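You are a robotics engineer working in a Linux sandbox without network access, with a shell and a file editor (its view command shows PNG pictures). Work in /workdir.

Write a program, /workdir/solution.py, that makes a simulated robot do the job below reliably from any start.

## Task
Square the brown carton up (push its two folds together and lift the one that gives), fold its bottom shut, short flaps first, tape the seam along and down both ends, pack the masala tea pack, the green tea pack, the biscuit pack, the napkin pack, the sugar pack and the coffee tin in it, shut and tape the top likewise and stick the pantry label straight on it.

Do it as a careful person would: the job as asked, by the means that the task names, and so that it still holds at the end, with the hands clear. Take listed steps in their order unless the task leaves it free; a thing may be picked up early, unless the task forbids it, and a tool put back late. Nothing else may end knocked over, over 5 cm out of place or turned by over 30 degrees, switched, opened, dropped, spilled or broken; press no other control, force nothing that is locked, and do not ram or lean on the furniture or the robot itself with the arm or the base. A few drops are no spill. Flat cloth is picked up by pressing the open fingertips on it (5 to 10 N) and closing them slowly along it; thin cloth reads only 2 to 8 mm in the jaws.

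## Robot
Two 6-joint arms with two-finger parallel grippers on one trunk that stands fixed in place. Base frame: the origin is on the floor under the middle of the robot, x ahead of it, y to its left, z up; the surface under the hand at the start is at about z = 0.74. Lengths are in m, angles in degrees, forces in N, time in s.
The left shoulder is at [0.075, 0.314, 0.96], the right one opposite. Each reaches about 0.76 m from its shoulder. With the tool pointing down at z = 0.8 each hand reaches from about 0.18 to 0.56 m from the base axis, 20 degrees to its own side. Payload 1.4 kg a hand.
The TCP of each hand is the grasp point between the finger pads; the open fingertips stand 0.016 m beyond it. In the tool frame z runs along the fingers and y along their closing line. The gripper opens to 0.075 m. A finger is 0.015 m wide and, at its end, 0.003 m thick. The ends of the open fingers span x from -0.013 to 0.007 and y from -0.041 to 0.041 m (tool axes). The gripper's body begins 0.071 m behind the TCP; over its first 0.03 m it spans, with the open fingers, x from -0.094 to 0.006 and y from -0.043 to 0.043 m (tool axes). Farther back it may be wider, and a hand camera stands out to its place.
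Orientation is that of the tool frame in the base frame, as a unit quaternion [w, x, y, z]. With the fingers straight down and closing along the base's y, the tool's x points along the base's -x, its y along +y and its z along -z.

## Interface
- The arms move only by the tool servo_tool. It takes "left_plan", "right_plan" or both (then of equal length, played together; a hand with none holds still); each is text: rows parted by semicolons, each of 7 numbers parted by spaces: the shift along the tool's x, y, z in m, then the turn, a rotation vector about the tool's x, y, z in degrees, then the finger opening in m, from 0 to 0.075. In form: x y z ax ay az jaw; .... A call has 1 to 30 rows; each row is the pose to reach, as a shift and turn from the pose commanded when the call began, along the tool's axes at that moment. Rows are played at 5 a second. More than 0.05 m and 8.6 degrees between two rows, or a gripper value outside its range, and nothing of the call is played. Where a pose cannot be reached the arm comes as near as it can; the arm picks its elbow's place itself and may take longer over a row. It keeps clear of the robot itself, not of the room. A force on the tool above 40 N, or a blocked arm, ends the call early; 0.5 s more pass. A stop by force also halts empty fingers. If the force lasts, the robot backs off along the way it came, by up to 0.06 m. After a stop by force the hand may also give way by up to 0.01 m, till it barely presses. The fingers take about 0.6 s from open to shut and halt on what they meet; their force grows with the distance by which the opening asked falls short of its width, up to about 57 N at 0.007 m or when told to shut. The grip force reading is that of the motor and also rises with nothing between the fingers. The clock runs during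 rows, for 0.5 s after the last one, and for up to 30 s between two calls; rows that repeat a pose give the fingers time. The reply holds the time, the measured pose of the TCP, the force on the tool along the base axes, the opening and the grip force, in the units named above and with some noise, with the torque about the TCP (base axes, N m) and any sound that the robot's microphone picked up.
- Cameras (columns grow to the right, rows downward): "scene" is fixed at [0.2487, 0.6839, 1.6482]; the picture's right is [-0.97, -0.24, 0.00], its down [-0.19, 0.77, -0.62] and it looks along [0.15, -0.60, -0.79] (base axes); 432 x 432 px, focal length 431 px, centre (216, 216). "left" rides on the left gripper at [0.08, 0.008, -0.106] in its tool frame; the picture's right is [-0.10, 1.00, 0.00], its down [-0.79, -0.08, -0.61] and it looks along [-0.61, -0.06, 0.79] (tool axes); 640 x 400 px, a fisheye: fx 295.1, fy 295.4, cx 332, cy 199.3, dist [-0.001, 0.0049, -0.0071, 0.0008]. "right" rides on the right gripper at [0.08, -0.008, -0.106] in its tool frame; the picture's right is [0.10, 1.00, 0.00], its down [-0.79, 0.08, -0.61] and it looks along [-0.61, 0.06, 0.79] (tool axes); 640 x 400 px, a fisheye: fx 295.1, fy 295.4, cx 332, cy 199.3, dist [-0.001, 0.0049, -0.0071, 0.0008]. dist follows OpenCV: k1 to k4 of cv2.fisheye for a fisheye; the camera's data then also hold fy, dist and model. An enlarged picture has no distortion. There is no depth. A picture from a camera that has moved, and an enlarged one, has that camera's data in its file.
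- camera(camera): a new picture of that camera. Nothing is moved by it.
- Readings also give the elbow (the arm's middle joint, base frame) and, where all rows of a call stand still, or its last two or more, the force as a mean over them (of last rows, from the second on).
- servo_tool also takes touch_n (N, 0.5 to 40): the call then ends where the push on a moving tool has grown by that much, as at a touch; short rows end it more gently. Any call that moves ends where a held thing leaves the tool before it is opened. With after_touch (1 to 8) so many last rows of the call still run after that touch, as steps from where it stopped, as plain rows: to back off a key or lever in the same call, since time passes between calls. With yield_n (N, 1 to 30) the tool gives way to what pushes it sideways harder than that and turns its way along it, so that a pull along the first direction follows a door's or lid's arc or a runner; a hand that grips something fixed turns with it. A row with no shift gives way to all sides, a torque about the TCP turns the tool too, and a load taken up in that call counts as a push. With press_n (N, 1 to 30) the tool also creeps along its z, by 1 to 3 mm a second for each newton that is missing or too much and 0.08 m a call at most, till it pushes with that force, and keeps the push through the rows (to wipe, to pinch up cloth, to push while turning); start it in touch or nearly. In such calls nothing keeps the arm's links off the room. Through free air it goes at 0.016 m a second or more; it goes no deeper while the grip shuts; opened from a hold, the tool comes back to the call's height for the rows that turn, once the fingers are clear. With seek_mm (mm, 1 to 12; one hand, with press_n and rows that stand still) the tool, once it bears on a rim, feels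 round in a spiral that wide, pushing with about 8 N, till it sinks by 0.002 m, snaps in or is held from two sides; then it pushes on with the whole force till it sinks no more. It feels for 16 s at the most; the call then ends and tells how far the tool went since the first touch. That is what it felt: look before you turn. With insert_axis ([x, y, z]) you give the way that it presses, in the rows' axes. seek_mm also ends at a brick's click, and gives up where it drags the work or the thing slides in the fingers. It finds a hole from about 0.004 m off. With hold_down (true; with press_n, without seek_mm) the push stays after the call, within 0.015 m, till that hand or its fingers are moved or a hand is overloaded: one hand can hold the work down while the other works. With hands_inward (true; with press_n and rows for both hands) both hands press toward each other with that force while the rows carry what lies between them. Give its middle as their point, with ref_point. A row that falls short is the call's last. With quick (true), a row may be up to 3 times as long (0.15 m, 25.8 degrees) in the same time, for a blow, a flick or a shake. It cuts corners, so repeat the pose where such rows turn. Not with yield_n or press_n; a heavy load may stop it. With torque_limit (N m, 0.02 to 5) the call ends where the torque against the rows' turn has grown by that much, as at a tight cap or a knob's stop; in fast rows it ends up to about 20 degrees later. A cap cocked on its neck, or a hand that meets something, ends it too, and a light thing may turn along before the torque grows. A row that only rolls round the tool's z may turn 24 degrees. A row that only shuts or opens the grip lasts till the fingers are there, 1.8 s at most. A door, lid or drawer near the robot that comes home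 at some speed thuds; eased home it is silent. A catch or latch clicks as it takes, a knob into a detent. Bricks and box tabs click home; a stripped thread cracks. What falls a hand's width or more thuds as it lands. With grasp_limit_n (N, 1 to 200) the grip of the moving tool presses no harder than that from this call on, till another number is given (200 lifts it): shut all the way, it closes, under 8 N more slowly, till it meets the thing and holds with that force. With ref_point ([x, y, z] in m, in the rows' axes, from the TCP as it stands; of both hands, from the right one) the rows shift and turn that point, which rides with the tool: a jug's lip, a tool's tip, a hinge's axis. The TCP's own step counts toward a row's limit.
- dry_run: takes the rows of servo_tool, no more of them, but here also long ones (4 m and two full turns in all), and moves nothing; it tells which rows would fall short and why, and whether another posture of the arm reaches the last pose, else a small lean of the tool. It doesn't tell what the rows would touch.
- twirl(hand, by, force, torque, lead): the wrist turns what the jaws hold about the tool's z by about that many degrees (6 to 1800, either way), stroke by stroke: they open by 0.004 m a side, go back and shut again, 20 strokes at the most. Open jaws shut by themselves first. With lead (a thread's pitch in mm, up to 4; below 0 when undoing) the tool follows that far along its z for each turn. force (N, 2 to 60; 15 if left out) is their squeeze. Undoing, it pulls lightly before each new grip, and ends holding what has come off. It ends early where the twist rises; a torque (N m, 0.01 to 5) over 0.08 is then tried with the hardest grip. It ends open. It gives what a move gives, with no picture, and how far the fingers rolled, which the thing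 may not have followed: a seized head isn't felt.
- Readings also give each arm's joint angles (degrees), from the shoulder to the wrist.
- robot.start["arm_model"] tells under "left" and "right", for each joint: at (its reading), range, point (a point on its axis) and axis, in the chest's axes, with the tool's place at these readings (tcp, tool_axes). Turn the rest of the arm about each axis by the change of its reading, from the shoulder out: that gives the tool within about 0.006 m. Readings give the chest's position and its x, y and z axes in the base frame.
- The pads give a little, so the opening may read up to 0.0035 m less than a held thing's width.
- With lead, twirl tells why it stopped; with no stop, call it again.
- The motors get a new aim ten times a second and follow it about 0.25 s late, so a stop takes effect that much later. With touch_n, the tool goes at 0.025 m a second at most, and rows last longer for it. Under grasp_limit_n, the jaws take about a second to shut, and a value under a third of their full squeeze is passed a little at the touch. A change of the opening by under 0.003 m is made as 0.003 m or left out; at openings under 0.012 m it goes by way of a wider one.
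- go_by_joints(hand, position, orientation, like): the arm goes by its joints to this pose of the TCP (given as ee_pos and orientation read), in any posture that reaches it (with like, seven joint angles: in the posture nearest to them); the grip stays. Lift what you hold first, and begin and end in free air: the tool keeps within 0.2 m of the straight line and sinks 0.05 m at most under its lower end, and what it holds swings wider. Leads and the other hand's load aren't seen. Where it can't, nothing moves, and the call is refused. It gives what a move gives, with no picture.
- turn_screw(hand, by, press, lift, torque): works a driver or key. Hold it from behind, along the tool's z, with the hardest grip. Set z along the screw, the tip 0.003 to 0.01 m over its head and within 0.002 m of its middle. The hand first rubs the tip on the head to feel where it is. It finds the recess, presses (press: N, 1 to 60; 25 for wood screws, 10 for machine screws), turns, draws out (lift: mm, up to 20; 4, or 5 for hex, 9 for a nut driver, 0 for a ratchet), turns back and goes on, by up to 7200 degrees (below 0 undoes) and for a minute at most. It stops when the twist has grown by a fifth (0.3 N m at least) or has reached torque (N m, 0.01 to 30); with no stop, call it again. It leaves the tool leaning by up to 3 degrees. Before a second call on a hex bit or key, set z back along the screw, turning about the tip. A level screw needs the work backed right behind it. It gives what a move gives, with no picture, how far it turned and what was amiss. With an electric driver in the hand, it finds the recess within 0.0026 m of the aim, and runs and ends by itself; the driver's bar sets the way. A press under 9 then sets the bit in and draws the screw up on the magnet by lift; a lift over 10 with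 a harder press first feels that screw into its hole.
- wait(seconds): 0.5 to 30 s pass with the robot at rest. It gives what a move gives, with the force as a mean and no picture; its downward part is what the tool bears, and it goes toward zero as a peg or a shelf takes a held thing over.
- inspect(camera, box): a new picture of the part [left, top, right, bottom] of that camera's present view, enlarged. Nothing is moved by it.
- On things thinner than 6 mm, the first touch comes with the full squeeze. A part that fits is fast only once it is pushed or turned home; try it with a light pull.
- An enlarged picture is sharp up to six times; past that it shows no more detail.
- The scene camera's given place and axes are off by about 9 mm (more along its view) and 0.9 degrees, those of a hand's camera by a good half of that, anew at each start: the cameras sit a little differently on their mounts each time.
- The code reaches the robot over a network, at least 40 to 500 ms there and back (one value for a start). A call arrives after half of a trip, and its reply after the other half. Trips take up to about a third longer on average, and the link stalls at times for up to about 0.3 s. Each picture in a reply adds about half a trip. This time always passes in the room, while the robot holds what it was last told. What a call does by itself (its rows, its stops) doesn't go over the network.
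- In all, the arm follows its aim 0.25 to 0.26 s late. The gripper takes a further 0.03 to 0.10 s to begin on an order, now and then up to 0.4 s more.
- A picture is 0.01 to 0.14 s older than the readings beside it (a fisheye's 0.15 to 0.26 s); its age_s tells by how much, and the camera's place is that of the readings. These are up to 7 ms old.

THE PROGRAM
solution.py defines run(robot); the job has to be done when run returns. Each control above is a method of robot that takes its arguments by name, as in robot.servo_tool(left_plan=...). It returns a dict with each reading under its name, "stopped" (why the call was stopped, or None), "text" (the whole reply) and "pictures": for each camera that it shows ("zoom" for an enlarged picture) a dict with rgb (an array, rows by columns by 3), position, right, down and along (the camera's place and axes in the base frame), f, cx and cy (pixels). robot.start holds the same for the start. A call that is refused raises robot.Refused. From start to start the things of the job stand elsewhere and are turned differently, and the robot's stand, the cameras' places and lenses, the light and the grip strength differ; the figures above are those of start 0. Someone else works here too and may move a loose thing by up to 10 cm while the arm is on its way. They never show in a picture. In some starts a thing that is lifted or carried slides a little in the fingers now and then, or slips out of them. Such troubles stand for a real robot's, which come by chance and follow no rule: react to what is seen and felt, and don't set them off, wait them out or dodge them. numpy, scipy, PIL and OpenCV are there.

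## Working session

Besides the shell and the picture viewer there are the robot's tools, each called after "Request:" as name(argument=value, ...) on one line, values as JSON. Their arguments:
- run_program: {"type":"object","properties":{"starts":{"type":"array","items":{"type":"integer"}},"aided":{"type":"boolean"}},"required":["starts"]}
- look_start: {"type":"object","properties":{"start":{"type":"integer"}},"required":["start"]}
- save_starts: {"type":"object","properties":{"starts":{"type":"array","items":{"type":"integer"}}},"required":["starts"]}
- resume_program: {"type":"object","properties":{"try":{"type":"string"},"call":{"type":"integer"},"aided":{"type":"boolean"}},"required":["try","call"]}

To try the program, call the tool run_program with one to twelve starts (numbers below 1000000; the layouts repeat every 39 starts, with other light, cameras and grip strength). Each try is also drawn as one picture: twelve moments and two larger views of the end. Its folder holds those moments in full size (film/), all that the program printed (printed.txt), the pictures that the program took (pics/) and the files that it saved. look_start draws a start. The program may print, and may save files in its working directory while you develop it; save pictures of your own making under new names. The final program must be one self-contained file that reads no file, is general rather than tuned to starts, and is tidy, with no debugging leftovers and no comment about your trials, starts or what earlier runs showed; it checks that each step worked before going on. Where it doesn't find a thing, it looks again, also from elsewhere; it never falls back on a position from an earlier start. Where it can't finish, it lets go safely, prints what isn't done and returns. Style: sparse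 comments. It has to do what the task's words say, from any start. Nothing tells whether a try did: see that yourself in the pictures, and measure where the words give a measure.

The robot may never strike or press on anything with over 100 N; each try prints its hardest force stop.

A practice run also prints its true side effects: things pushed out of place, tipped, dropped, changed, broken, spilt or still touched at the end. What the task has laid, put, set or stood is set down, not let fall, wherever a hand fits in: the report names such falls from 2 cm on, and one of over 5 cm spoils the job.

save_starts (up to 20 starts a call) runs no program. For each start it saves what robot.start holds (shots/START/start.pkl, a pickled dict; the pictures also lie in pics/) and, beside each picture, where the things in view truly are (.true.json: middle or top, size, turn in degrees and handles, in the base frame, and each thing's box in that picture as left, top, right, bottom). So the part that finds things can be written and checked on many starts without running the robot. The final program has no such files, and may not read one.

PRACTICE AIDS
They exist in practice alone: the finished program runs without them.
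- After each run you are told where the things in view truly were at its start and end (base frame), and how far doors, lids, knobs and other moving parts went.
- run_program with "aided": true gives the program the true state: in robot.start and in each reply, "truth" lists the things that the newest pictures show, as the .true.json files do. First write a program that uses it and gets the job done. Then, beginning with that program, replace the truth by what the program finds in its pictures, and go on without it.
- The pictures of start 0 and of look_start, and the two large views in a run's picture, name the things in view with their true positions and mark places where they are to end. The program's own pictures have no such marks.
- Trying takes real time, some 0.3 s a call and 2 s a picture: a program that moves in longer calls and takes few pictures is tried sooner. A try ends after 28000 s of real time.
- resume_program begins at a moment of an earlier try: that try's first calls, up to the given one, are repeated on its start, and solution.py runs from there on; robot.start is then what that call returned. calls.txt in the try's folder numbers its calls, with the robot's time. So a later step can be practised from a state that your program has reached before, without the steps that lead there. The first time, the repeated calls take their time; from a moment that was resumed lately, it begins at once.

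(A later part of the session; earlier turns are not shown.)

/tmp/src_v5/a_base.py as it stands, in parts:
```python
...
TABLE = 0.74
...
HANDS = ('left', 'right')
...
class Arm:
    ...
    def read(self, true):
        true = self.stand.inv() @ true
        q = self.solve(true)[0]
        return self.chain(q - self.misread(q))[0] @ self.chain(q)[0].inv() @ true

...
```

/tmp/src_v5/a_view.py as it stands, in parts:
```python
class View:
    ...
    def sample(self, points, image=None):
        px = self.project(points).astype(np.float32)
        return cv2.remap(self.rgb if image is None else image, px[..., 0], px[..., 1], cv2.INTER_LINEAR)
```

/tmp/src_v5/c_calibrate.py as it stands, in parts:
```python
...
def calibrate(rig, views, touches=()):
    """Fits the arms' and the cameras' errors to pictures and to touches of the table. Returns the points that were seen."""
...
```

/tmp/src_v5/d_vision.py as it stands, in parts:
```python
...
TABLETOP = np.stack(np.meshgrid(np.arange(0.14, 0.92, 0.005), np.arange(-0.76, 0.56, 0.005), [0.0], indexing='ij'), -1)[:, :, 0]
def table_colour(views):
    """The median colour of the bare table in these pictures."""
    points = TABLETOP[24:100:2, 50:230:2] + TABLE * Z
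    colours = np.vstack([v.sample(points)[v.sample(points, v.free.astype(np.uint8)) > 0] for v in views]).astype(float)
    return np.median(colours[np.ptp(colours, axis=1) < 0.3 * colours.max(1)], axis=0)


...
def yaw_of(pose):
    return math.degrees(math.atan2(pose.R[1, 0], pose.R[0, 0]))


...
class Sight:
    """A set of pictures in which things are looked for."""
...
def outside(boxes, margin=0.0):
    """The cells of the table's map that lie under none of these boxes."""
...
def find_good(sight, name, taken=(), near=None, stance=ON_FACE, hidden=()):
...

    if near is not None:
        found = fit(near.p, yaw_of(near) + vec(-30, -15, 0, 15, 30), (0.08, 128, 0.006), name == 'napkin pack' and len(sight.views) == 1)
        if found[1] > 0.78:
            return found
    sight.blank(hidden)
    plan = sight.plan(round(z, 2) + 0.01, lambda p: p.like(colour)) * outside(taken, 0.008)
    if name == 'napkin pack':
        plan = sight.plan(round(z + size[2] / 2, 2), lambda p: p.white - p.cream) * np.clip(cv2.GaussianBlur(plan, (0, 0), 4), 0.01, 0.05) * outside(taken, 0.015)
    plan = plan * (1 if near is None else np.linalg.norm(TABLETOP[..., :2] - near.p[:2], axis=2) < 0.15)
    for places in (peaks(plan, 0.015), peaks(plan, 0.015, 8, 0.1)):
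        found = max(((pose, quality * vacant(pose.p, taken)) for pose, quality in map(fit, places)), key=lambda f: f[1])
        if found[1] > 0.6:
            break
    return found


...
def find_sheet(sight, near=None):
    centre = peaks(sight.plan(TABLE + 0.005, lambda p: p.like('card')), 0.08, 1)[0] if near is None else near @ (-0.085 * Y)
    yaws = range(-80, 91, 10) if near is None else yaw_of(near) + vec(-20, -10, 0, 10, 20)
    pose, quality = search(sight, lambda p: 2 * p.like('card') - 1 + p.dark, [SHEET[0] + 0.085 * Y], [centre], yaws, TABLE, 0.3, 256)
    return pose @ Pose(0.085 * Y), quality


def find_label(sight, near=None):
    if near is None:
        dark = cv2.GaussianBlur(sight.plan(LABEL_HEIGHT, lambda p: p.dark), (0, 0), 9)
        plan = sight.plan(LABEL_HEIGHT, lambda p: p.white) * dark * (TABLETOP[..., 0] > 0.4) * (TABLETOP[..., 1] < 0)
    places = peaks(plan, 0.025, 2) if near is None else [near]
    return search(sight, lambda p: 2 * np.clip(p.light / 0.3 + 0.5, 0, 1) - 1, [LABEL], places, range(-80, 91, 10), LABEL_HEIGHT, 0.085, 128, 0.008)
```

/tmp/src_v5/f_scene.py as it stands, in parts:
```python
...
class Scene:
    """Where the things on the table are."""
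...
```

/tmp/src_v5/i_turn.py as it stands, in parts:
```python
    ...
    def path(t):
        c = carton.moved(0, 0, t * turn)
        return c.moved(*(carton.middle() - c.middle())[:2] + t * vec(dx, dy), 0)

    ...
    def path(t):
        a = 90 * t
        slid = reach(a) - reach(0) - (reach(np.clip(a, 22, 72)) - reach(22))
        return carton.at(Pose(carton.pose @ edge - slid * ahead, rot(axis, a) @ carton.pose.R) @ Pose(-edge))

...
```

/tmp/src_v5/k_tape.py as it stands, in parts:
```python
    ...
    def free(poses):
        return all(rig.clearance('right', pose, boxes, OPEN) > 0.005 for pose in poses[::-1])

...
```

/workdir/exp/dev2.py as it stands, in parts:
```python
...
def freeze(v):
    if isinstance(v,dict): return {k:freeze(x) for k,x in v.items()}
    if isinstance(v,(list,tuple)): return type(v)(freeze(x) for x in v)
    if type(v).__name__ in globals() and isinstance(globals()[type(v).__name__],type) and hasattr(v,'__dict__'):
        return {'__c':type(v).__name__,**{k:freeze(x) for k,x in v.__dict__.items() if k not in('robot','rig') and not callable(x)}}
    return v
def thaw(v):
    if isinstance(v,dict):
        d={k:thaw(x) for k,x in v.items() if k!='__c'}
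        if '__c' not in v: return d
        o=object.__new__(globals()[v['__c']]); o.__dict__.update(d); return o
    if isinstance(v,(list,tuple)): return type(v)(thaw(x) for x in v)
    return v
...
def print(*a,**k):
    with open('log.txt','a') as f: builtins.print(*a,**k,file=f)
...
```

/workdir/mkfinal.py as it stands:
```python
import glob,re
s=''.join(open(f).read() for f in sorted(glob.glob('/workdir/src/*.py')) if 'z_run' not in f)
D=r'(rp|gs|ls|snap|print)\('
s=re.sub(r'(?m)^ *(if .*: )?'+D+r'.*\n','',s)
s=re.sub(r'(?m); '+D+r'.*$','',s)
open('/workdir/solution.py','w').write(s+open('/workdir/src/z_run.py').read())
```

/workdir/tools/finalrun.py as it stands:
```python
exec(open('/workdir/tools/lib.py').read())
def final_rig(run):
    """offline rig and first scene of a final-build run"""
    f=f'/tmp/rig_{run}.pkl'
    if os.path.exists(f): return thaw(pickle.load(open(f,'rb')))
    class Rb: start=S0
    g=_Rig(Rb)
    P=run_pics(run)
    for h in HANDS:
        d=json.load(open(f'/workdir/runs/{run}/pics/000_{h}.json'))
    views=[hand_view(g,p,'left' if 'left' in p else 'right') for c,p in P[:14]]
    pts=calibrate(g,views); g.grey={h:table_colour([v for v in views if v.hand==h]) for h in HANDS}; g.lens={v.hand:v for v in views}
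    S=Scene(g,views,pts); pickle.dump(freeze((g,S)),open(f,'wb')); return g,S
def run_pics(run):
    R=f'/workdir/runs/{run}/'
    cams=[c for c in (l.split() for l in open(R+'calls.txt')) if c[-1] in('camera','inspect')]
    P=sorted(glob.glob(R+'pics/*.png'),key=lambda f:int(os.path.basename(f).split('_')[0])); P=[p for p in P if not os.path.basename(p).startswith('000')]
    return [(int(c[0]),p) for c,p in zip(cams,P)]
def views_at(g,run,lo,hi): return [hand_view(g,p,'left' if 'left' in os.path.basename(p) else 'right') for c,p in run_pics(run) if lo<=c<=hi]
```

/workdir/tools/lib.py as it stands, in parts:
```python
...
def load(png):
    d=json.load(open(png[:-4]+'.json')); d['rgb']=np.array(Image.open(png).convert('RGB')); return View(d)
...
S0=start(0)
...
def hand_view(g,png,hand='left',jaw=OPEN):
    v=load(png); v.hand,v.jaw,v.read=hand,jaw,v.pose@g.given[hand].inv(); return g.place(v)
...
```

View /tmp/v480.png

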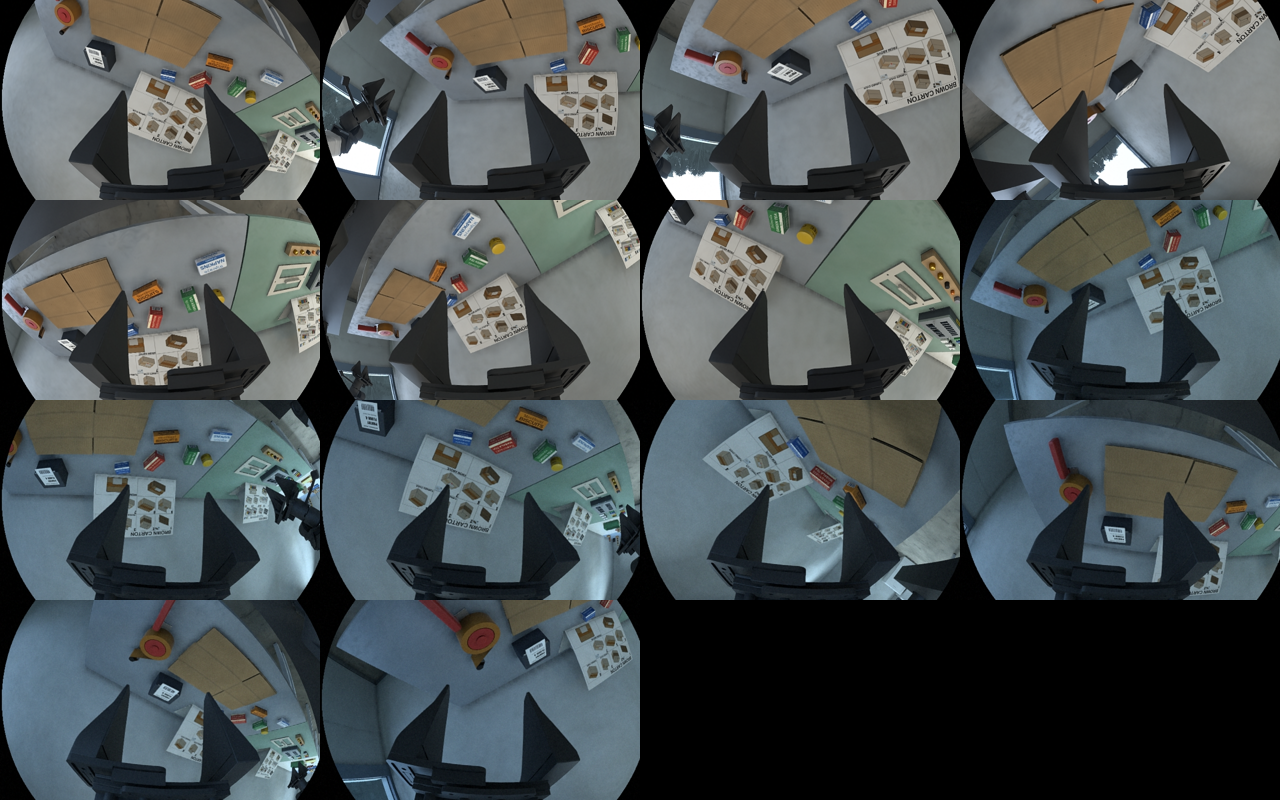

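```bash
cd /workdir && grep -n "def table_colour" -A22 src/*.py | cut -d- -f3- ; grep -n "^class Paint" -A75 src/*.py | cut -d- -f3-; grep -n "^class Sight" -A75 src/*.py | cut -d- -f3-; grep -n "def find_sheet" -A16 src/*.py | cut -d- -f3-; grep -n "table_colour" src/*.py
```

```text
src/d_vision.py:12:def table_colour(views):
    """The median colour of the bare table in these pictures."""
    points = TABLETOP[24:100:2, 50:230:2] + TABLE * Z
    colours = np.vstack([v.sample(points)[v.sample(points, v.free.astype(np.uint8)) > 0] for v in views]).astype(float)
    return np.median(colours[np.ptp(colours, axis=1) < 0.3 * colours.max(1)], axis=0)


class Patch(View):
    """Part of a hand's picture, sorted by colour: round a point without distortion, or on given points."""

    def __init__(self, view, grey, centre=None, radius=None, size=128, points=None):
        if points is None:
            d = centre - view.pose.p
            R, spread = frame(d, x=view.pose.R[:, 0]), min(radius / math.sqrt(max(d @ d - radius ** 2, 1e-6)), 2.0)
            super().__init__(dict(rgb=view.rgb, position=view.pose.p, along=R[:, 2], right=R[:, 0], f=size / 2 / spread, cx=size / 2, cy=size / 2))
            points = view.pose.p + self.rays(np.stack(np.indices((size, size))[::-1], -1))
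        self.rgb = view.sample(points, cv2.GaussianBlur(view.rgb, (0, 0), 0.6))
        self.free = view.sample(points, view.free.astype(np.float32)) > 0.99
        logs = np.log((self.rgb + 6.0) / (grey + 6.0))
        self.tint = logs[..., ::2] - logs[..., 1:2]
        self.light = logs[..., 1]
        self.dark = np.clip((-0.75 - logs.max(2)) / 0.2 + 0.5, 0, 1)
        plain = self.free & (self.like('grey') > 0.5) & (self.dark < 0.5)
src/d_vision.py:127:class Sight:
    """A set of pictures in which things are looked for."""

    def __init__(self, rig, views):
        self.views, self.grey = views, rig.grey
        self.levels = {}

    def blank(self, parts):
        """Leaves out of the pictures what these convex shapes hide."""
        for view, part in itertools.product(self.views, parts):
            hull = cv2.convexHull(view.project(np.linspace(part[:, None], part[None], 5).reshape(-1, 3)).astype(np.int32))
            view.free = cv2.fillConvexPoly(view.free.astype(np.uint8), hull, 0) > 0

    def worth(self, view, points):
        d = view.pose.p - points
        far = np.linalg.norm(d, axis=-1)
        return view.sample(points, view.free.astype(np.float32)) * np.clip(d[..., 2] / far, 0.05, 1) / np.maximum(far, 0.25)

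    def patches(self, centre, radius, size=128, most=4):
        points = centre + 0.5 * radius * CORNERS[None] * (1, 1, 0.3)
        worth = [(w > 0).mean() ** 2 * w.mean() for w in (self.worth(v, points) for v in self.views)]
        chosen = [self.views[k] for k in np.argsort(worth)[::-1][:most] if worth[k] >= 0.2 * max(worth)]
        return [Patch(v, self.grey[v.hand], centre, radius, size) for v in chosen]

    def plan(self, z, measure):
        """A map of the table at this height with the mean, over the pictures, of what the measure gives."""
        if z not in self.levels:
            points = TABLETOP + z * Z
            self.levels[z] = [(Patch(v, self.grey[v.hand], points=points), self.worth(v, points) ** 2) for v in self.views]
        return sum(measure(p) * w for p, w in self.levels[z]) / (sum(w for _, w in self.levels[z]) + 0.3)


def peaks(plan, width, count=3, least=0.3):
    """The places of the strongest blobs of about this size."""
    plan = cv2.GaussianBlur(plan, (0, 0), width / 0.005) - 0.8 * cv2.GaussianBlur(plan, (0, 0), 2.5 * width / 0.005)
    found = []
    for _ in range(count):
        at = TABLETOP.reshape(-1, 3)[plan.argmax()]
        if found and plan.max() < least * found[0][1]:
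            break
        found.append((at[:2], plan.max()))
        plan = plan * (np.linalg.norm(TABLETOP - at, axis=2) > 3 * width)
    return [at for at, _ in found]


def outside(boxes, margin=0.0):
    """The cells of the table's map that lie under none of these boxes."""
    taken = np.zeros(TABLETOP.shape[:2], np.uint8)
    for pose, half in boxes:
        cells = (pose @ (CORNERS * (half + margin)) - TABLETOP[0, 0])[:, 1::-1] / 0.005
        cv2.fillConvexPoly(taken, cv2.convexHull(np.round(cells * 8).astype(np.int32)), 1, shift=3)
    return taken == 0


def vacant(point, boxes):
    return outside(boxes).flat[np.linalg.norm(TABLETOP[..., :2] - point[:2], axis=2).argmin()]


def search(sight, evidence, shape, places, yaws, z, radius, size=128, step=0.01, doubt=None, screen=None, spread=(0,)):
    """The best fit of a shape that rests on the table, from any of these places and turns."""
    fits = [Fit(sight.patches(vec(*at[:2], z), radius, size), evidence, lambda x: [flat(x, z) @ part for part in shape],
                [vec(*at[:2], 0) + x for x in itertools.product(spread, spread, yaws)], (step, step, 10), None, doubt,
                lambda x: None if screen is None else flat(x, z) @ screen) for at in places]
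    best = max(fits, key=lambda f: f.quality)
    return flat(best.x, z), best.quality


TIN = 'coffee tin'
GOODS = {'masala tea pack': ('red', vec(0.085, 0.046, 0.040)), 'green tea pack': ('green', vec(0.085, 0.046, 0.040)),
         'biscuit pack': ('orange', vec(0.090, 0.040, 0.030)), TIN: ('yellow', vec(0.050, 0.050, 0.041)),
         'sugar pack': ('blue', vec(0.062, 0.042, 0.034)), 'napkin pack': ('blue', vec(0.088, 0.050, 0.026))}
ON_FACE, ON_SIDE, ON_END = [0, 1, 2], [0, 2, 1], [1, 2, 0]
LABEL_HEIGHT, ROLLER = 0.815, vec(0.1045, -0.058, 0)
GUN = [drum(0.053, -0.024, 0.024), block((-0.19, -0.039, -0.015), (-0.062, -0.015, 0.015))]
GUN_HEAD = block((0.04, -0.072, -0.029), (0.118, 0, 0.027))
GUN_PLATE = np.array([(*p, -0.027) for p in ((-0.076, -0.042), (-0.076, 0.017), (0.026, 0.019), (0.104, -0.047), (0.098, -0.059))])
src/d_vision.py:284:def find_sheet(sight, near=None):
    centre = peaks(sight.plan(TABLE + 0.005, lambda p: p.like('card')), 0.08, 1)[0] if near is None else near @ (-0.085 * Y)
    yaws = range(-80, 91, 10) if near is None else yaw_of(near) + vec(-20, -10, 0, 10, 20)
    pose, quality = search(sight, lambda p: 2 * p.like('card') - 1 + p.dark, [SHEET[0] + 0.085 * Y], [centre], yaws, TABLE, 0.3, 256)
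    return pose @ Pose(0.085 * Y), quality


def find_label(sight, near=None):
    if near is None:
        dark = cv2.GaussianBlur(sight.plan(LABEL_HEIGHT, lambda p: p.dark), (0, 0), 9)
        plan = sight.plan(LABEL_HEIGHT, lambda p: p.white) * dark * (TABLETOP[..., 0] > 0.4) * (TABLETOP[..., 1] < 0)
    places = peaks(plan, 0.025, 2) if near is None else [near]
    return search(sight, lambda p: 2 * np.clip(p.light / 0.3 + 0.5, 0, 1) - 1, [LABEL], places, range(-80, 91, 10), LABEL_HEIGHT, 0.085, 128, 0.008)
src/d_vision.py:12:def table_colour(views):
src/f_scene.py:175:        rig.grey = {h: table_colour([v for v in views if v.hand == h]) for h in HANDS}
```

```bash
cd /workdir && cat > /tmp/d480.py <<'E'
exec(open('/workdir/tools/finalrun.py').read())
run='134_start480'
class Rb: start=S0
g=_Rig(Rb)
P=run_pics(run)
views=[hand_view(g,p,'left' if 'left' in p else 'right') for c,p in P[:14]]
pts=calibrate(g,views); g.grey={h:table_colour([v for v in views if v.hand==h]) for h in HANDS}; g.lens={v.hand:v for v in views}
pickle.dump(freeze((g,views,pts)),open('/tmp/r480.pkl','wb'))
print(len(pts),g.grey,{h:g.arm[h].zero for h in HANDS})
for nm,vs in (('all',views),('left',views[:7]),('right',views[7:])):
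    p,q=find_sheet(Sight(g,vs)); print(nm,p.p,yaw_of(p),q)
E
time python3 /tmp/d480.py
```

```text
467 {'left': array([113., 117., 119.]), 'right': array([87., 92., 77.])} {'left': array([ 0.328,  0.325, -0.729,  2.086,  0.083, -2.299]), 'right': array([ 0.51 , -0.388,  0.682,  1.623,  2.215,  1.68 ])}
all [ 1.546 -0.013  0.74 ] -43.72753505843222 0.059060782
left [ 0.433 -0.039  0.74 ] 0.6466069759858009 0.9377681
right [ 1.888 -0.289  0.74 ] -79.15360403185991 0.13328207
real	0m5.442s
user	0m7.093s
sys	0m0.373s
```

```bash
cd /workdir && cp -r src /tmp/src_v5b && python3 - <<'E'
f='src/d_vision.py'; s=open(f).read()
old=s[s.index('def table_colour'):s.index('class Patch')]
new='''def table_colour(views):
    """The median colour of the bare table in these pictures; the grey room as a whole gives the camera's colour cast."""
    points = TABLETOP[24:100:2, 50:230:2] + TABLE * Z
    colours = np.vstack([v.sample(points)[v.sample(points, v.free.astype(np.uint8)) > 0] for v in views]).astype(float)
    even = colours / np.median(np.vstack([v.rgb[v.free > 0][::10] for v in views]) + 1.0, axis=0)
    return np.median(colours[np.ptp(even, axis=1) < 0.3 * even.max(1)], axis=0)


'''
s=s.replace(old,new)
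a="""        plan = sight.plan(round(z + size[2] / 2, 2), lambda p: p.white - p.cream) * np.clip(cv2.GaussianBlur(plan, (0, 0), 4), 0.01, 0.05) * outside(taken, 0.015)
"""
b="""        printed = np.clip(cv2.GaussianBlur(plan, (0, 0), 4), 0.01, 0.05)
        plan = sight.plan(round(z + size[2] / 2, 2), lambda p: p.white - p.cream) * printed * outside(taken, 0.015)
"""
assert a in s; s=s.replace(a,b)
open(f,'w').write(s)
E
cat > /tmp/cmp.py <<'E'
exec(open('/workdir/tools/finalrun.py').read())
def old(views):
    points = TABLETOP[24:100:2, 50:230:2] + TABLE * Z
    colours = np.vstack([v.sample(points)[v.sample(points, v.free.astype(np.uint8)) > 0] for v in views]).astype(float)
    return np.median(colours[np.ptp(colours, axis=1) < 0.3 * colours.max(1)], axis=0)
class Rb: start=S0
g=_Rig(Rb)
from multiprocessing import Pool
def one(run):
    P=run_pics(run)[:14]
    views=[hand_view(g,p,'left' if 'left' in p else 'right') for c,p in P]
    out=[]
    for h in HANDS:
        vs=[v for v in views if v.hand==h]
        o,n=old(vs),table_colour(vs); out.append((np.abs(o-n).max(),round(np.ptp(n)/n.max(),2),run,h,o,n))
    return out
runs=[os.path.basename(r) for r in sorted(glob.glob('/workdir/runs/1[123]*')) if r.split('/')[-1][:3] in ('115','122','124','125','127','128','133','134')]
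with Pool(8) as p: R=sum(p.map(one,runs),[])
R.sort(key=lambda r:-r[0]); print(len(R))
for r in R[:12]: print(r)
print('most tinted'); R.sort(key=lambda r:-r[1])
for r in R[:8]: print(r)
E
time python3 /tmp/cmp.py; sed -n 20,62p src/d_vision.py; grep -n "\.rgb" src/*.py | grep -v "^src/d_vision.py:[123][0-9]:"; sed -n 160,190p src/f_scene.py
```

```text
128
(np.float64(35.0), np.float64(0.28), '134_start480', 'right', array([87., 91., 75.]), array([ 79.,  97., 110.]))
(np.float64(2.0), np.float64(0.19), '124_start439', 'left', array([107.,  98.,  89.]), array([107.,  98.,  87.]))
(np.float64(1.0), np.float64(0.06), '115_start195', 'left', array([126.5, 125. , 120. ]), array([126., 124., 119.]))
(np.float64(1.0), np.float64(0.03), '115_start205', 'right', array([97., 98., 96.]), array([97., 98., 95.]))
(np.float64(1.0), np.float64(0.06), '115_start207', 'left', array([127., 124., 120.]), array([127., 123., 119.]))
(np.float64(1.0), np.float64(0.04), '115_start207', 'right', array([131., 132., 128.]), array([131., 132., 127.]))
(np.float64(1.0), np.float64(0.11), '115_start217', 'left', array([95., 91., 86.]), array([95., 90., 85.]))
(np.float64(1.0), np.float64(0.14), '115_start217', 'right', array([120., 111., 104.]), array([120., 110., 103.]))
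(np.float64(1.0), np.float64(0.06), '115_start221', 'right', array([122., 127., 119.]), array([122., 126., 119.]))
(np.float64(1.0), np.float64(0.2), '122_start403', 'left', array([109., 100.,  88.]), array([109., 100.,  87.]))
(np.float64(1.0), np.float64(0.13), '122_start403', 'right', array([109., 105.,  95.]), array([108., 105.,  94.]))
(np.float64(1.0), np.float64(0.05), '122_start404', 'left', array([176., 175., 169.]), array([176., 174., 168.]))
most tinted
(np.float64(35.0), np.float64(0.28), '134_start480', 'right', array([87., 91., 75.]), array([ 79.,  97., 110.]))
(np.float64(1.0), np.float64(0.2), '122_start403', 'left', array([109., 100.,  88.]), array([109., 100.,  87.]))
(np.float64(2.0), np.float64(0.19), '124_start439', 'left', array([107.,  98.,  89.]), array([107.,  98.,  87.]))
(np.float64(1.0), np.float64(0.17), '124_start437', 'right', array([111., 103.,  93.]), array([111., 102.,  92.]))
(np.float64(1.0), np.float64(0.17), '134_start481', 'right', array([102.,  94.,  85.]), array([101.,  93.,  84.]))
(np.float64(0.0), np.float64(0.16), '128_start463', 'left', array([141., 130., 119.]), array([141., 130., 119.]))
(np.float64(1.0), np.float64(0.15), '122_start405', 'left', array([107., 101.,  93.]), array([108., 100.,  92.]))
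(np.float64(1.0), np.float64(0.14), '115_start217', 'right', array([120., 111., 104.]), array([120., 110., 103.]))
class Patch(View):
    """Part of a hand's picture, sorted by colour: round a point without distortion, or on given points."""

    def __init__(self, view, grey, centre=None, radius=None, size=128, points=None):
        if points is None:
            d = centre - view.pose.p
            R, spread = frame(d, x=view.pose.R[:, 0]), min(radius / math.sqrt(max(d @ d - radius ** 2, 1e-6)), 2.0)
            super().__init__(dict(rgb=view.rgb, position=view.pose.p, along=R[:, 2], right=R[:, 0], f=size / 2 / spread, cx=size / 2, cy=size / 2))
            points = view.pose.p + self.rays(np.stack(np.indices((size, size))[::-1], -1))
        self.rgb = view.sample(points, cv2.GaussianBlur(view.rgb, (0, 0), 0.6))
        self.free = view.sample(points, view.free.astype(np.float32)) > 0.99
        logs = np.log((self.rgb + 6.0) / (grey + 6.0))
        self.tint = logs[..., ::2] - logs[..., 1:2]
        self.light = logs[..., 1]
        self.dark = np.clip((-0.75 - logs.max(2)) / 0.2 + 0.5, 0, 1)
        plain = self.free & (self.like('grey') > 0.5) & (self.dark < 0.5)
        self.light = self.light - (np.clip(np.median(self.light[plain]), -0.3, 0.2) if plain.sum() > 200 else 0)
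        self.white = np.clip((self.light - 0.13) / 0.14, 0, 1) * (np.linalg.norm(self.tint, axis=2) < 0.3)
        self.cream = self.white * np.clip((self.tint[..., 0] - self.tint[..., 1] - 0.035) / 0.03, 0, 1) * np.clip((0.42 - self.light) / 0.1, 0, 1)
        self.table = self.like('grey') * (1 - self.white) * np.clip((self.light + 0.6) / 0.3, 0, 1)

    def like(self, *names):
        """For each pixel, from 0 to 1, whether it has one of these colours."""
        total = 0
        for name in names:
            a, b, width = map(np.array, TINTS[name])
            t = np.clip((self.tint - a) @ (b - a) / ((b - a) @ (b - a)), 0, 1)
            total = np.maximum(total, np.clip(1.5 - np.linalg.norm(self.tint - a - t[..., None] * (b - a), axis=2) / width, 0, 1))
        return total

    def lighter(self):
        """For each pixel, from 0 to 1, whether it is colourless and lighter than what lies round it."""
        total, count = (cv2.GaussianBlur(np.float32(self.free * v), (0, 0), len(self.free) / 12) for v in (self.light, 1))
        return np.clip((self.light - total / (count + 1e-3) - 0.1) / 0.1, 0, 1) * (np.linalg.norm(self.tint, axis=2) < 0.3)

    def cover(self, parts, screen=None):
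        """The pixels of these convex parts, but for those behind a flat screen that faces the camera."""
        mask = np.zeros(self.free.shape, np.uint8)
        hides = screen is not None and cross(screen[1] - screen[0], screen[2] - screen[0]) @ (self.pose.p - screen[0]) > 0
        for part, value in [(part, 1) for part in parts] + [(screen, 0)] * int(hides):
            cv2.fillConvexPoly(mask, cv2.convexHull(np.clip(self.project(part) * 16, -1e5, 1e5).astype(np.int32)), value, shift=4)
        return mask

src/a_view.py:7:        self.rgb = np.ascontiguousarray(picture['rgb'][..., :3])
src/a_view.py:38:        return cv2.remap(self.rgb if image is None else image, px[..., 0], px[..., 1], cv2.INTER_LINEAR)
src/b_motion.py:234:        rows, columns = np.indices(view.rgb.shape[:2])
src/c_calibrate.py:20:        points, marks = sift.detectAndCompute(cv2.cvtColor(view.rgb, cv2.COLOR_RGB2GRAY), mask)
src/c_calibrate.py:48:    grey = np.percentile([v.rgb.max(2) for v in views], 70, axis=0).astype(np.float32)
            rig.travel(hand, spot.shifted(0.05 * Z), boxes, jaw=0.0)
            views.append(rig.look(hand))
            rig.move(**{hand: spot.shifted(0.016 * Z)}, speed=0.08)
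            if rig.touch(hand, -Z, 0.045):
                touches.append((hand, rig.reading(hand)))
            rig.move(**{hand: spot.shifted(0.06 * Z)})
        rest(rig, scene, hand)
    return touches, views


def take_stock(rig):
    """Checks the arms against what they see and feel, and finds the things."""
    for last in (False, True):
        views = survey(rig)
        points = calibrate(rig, views)
        rig.grey = {h: table_colour([v for v in views if v.hand == h]) for h in HANDS}
        rig.lens = {v.hand: v for v in views}
        try:
            touches, more = feel_table(rig, Scene(rig, views, points))
            return Scene(rig, views, calibrate(rig, views + more, touches))
        except Failed:
            if last:
                raise
real	0m12.382s
user	0m19.837s
sys	0m3.041s
```

```bash
cd /workdir && cat > /tmp/d480b.py <<'E'
exec(open('/workdir/tools/finalrun.py').read())
g,views,pts=thaw(pickle.load(open('/tmp/r480.pkl','rb')))
g.grey={h:table_colour([v for v in views if v.hand==h]) for h in HANDS}; print(g.grey)
for nm,vs in (('all',views),('right',views[7:])):
    s=Sight(g,vs)
    p,q=find_sheet(s); print(nm,p.p,yaw_of(p),q)
    p,q=find_label(s); print(' label',p.p,yaw_of(p),q)
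S=Scene(g,views,pts)
print('gun',S.gun.p,yaw_of(S.gun))
for n,p in S.goods.items(): print(n,p.p,round(yaw_of(p)))
E
time python3 /tmp/d480b.py
```

```text
{'left': array([113., 117., 119.]), 'right': array([ 79.,  98., 110.])}
all [ 0.432 -0.035  0.74 ] 1.0131690284312653 0.93094826
 label [ 0.628 -0.276  0.815] 5.624299418860275 0.8444037
right [ 0.434 -0.029  0.74 ] 0.4015181734328912 0.94260204
 label [ 0.628 -0.277  0.815] 6.391722179712943 0.9282769
gun [ 0.464 -0.425  0.769] 6.654546109223976
masala tea pack [0.57  0.168 0.76 ] 159
green tea pack [0.502 0.31  0.76 ] -167
biscuit pack [0.436 0.172 0.755] 109
coffee tin [0.513 0.405 0.76 ] -2
sugar pack [0.631 0.046 0.757] 108
napkin pack [0.366 0.376 0.753] 106
real	0m5.838s
user	0m5.508s
sys	0m0.351s
```

View /tmp/m.png

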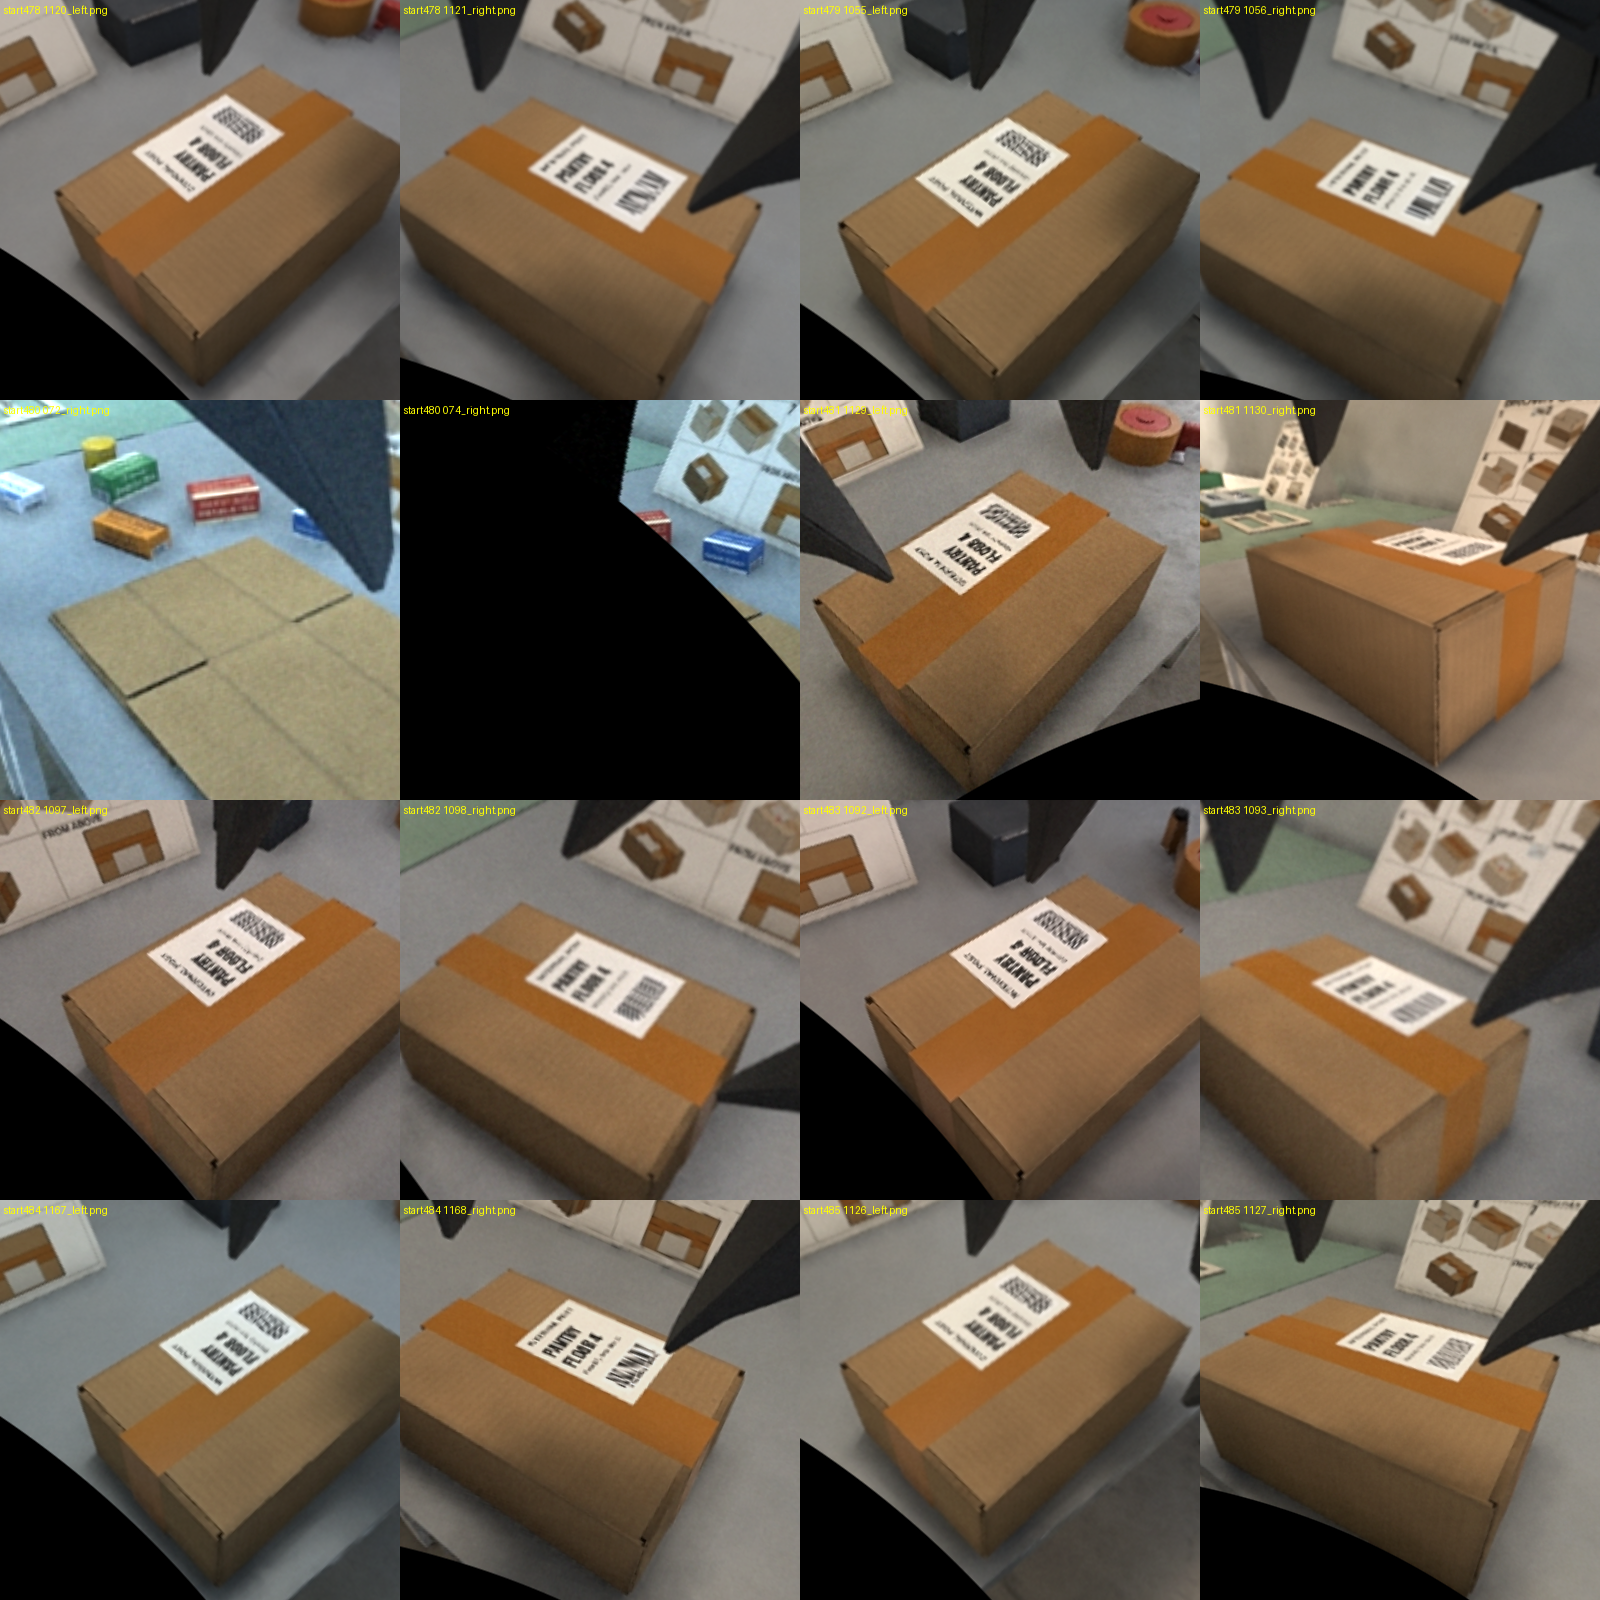

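View /tmp/packed.png

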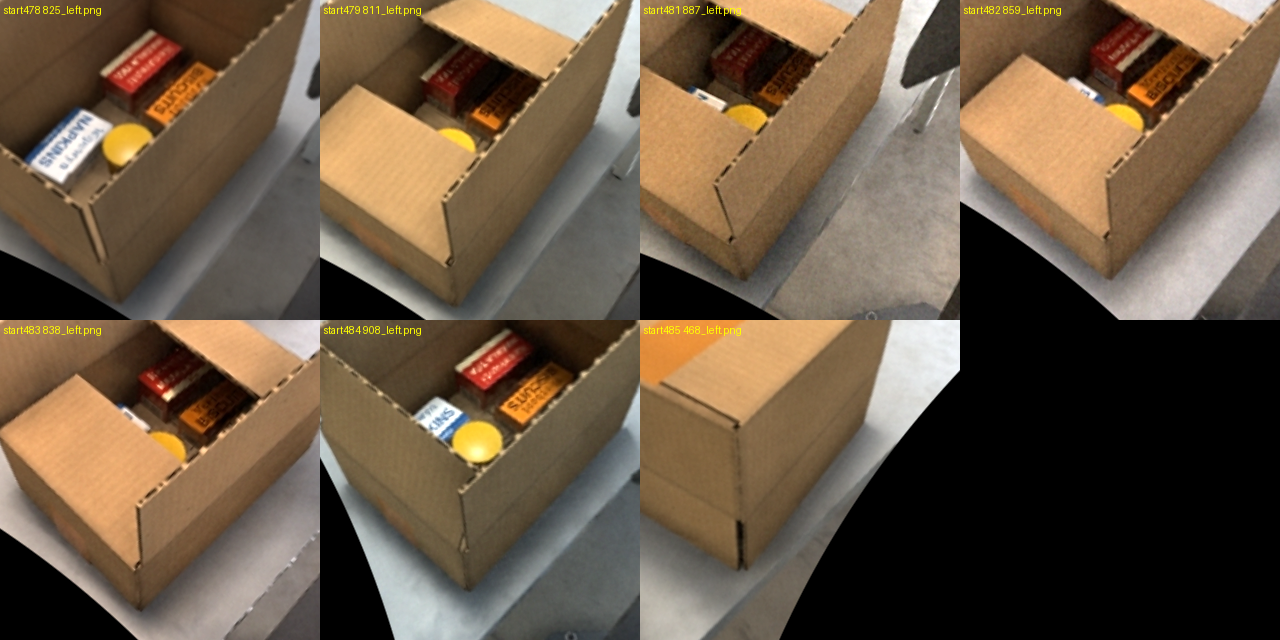

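```bash
cd /workdir && python3 mkfinal.py && python3 tools/lint.py && cp solution.py final_v6.py && diff final_v5.py final_v6.py; python3 -c "import solution; print(solution.run)"
```

```text
unused run
undefined set()
long []
685c685
<     """The median colour of the bare table in these pictures."""
---
>     """The median colour of the bare table in these pictures; the grey room as a whole gives the camera's colour cast."""
688c688,689
<     return np.median(colours[np.ptp(colours, axis=1) < 0.3 * colours.max(1)], axis=0)
---
>     even = colours / np.median(np.vstack([v.rgb[v.free > 0][::10] for v in views]) + 1.0, axis=0)
>     return np.median(colours[np.ptp(even, axis=1) < 0.3 * even.max(1)], axis=0)
913c914,915
<         plan = sight.plan(round(z + size[2] / 2, 2), lambda p: p.white - p.cream) * np.clip(cv2.GaussianBlur(plan, (0, 0), 4), 0.01, 0.05) * outside(taken, 0.015)
---
>         printed = np.clip(cv2.GaussianBlur(plan, (0, 0), 4), 0.01, 0.05)
>         plan = sight.plan(round(z + size[2] / 2, 2), lambda p: p.white - p.cream) * printed * outside(taken, 0.015)
<function run at 0x7ff9a2080ae0>
```

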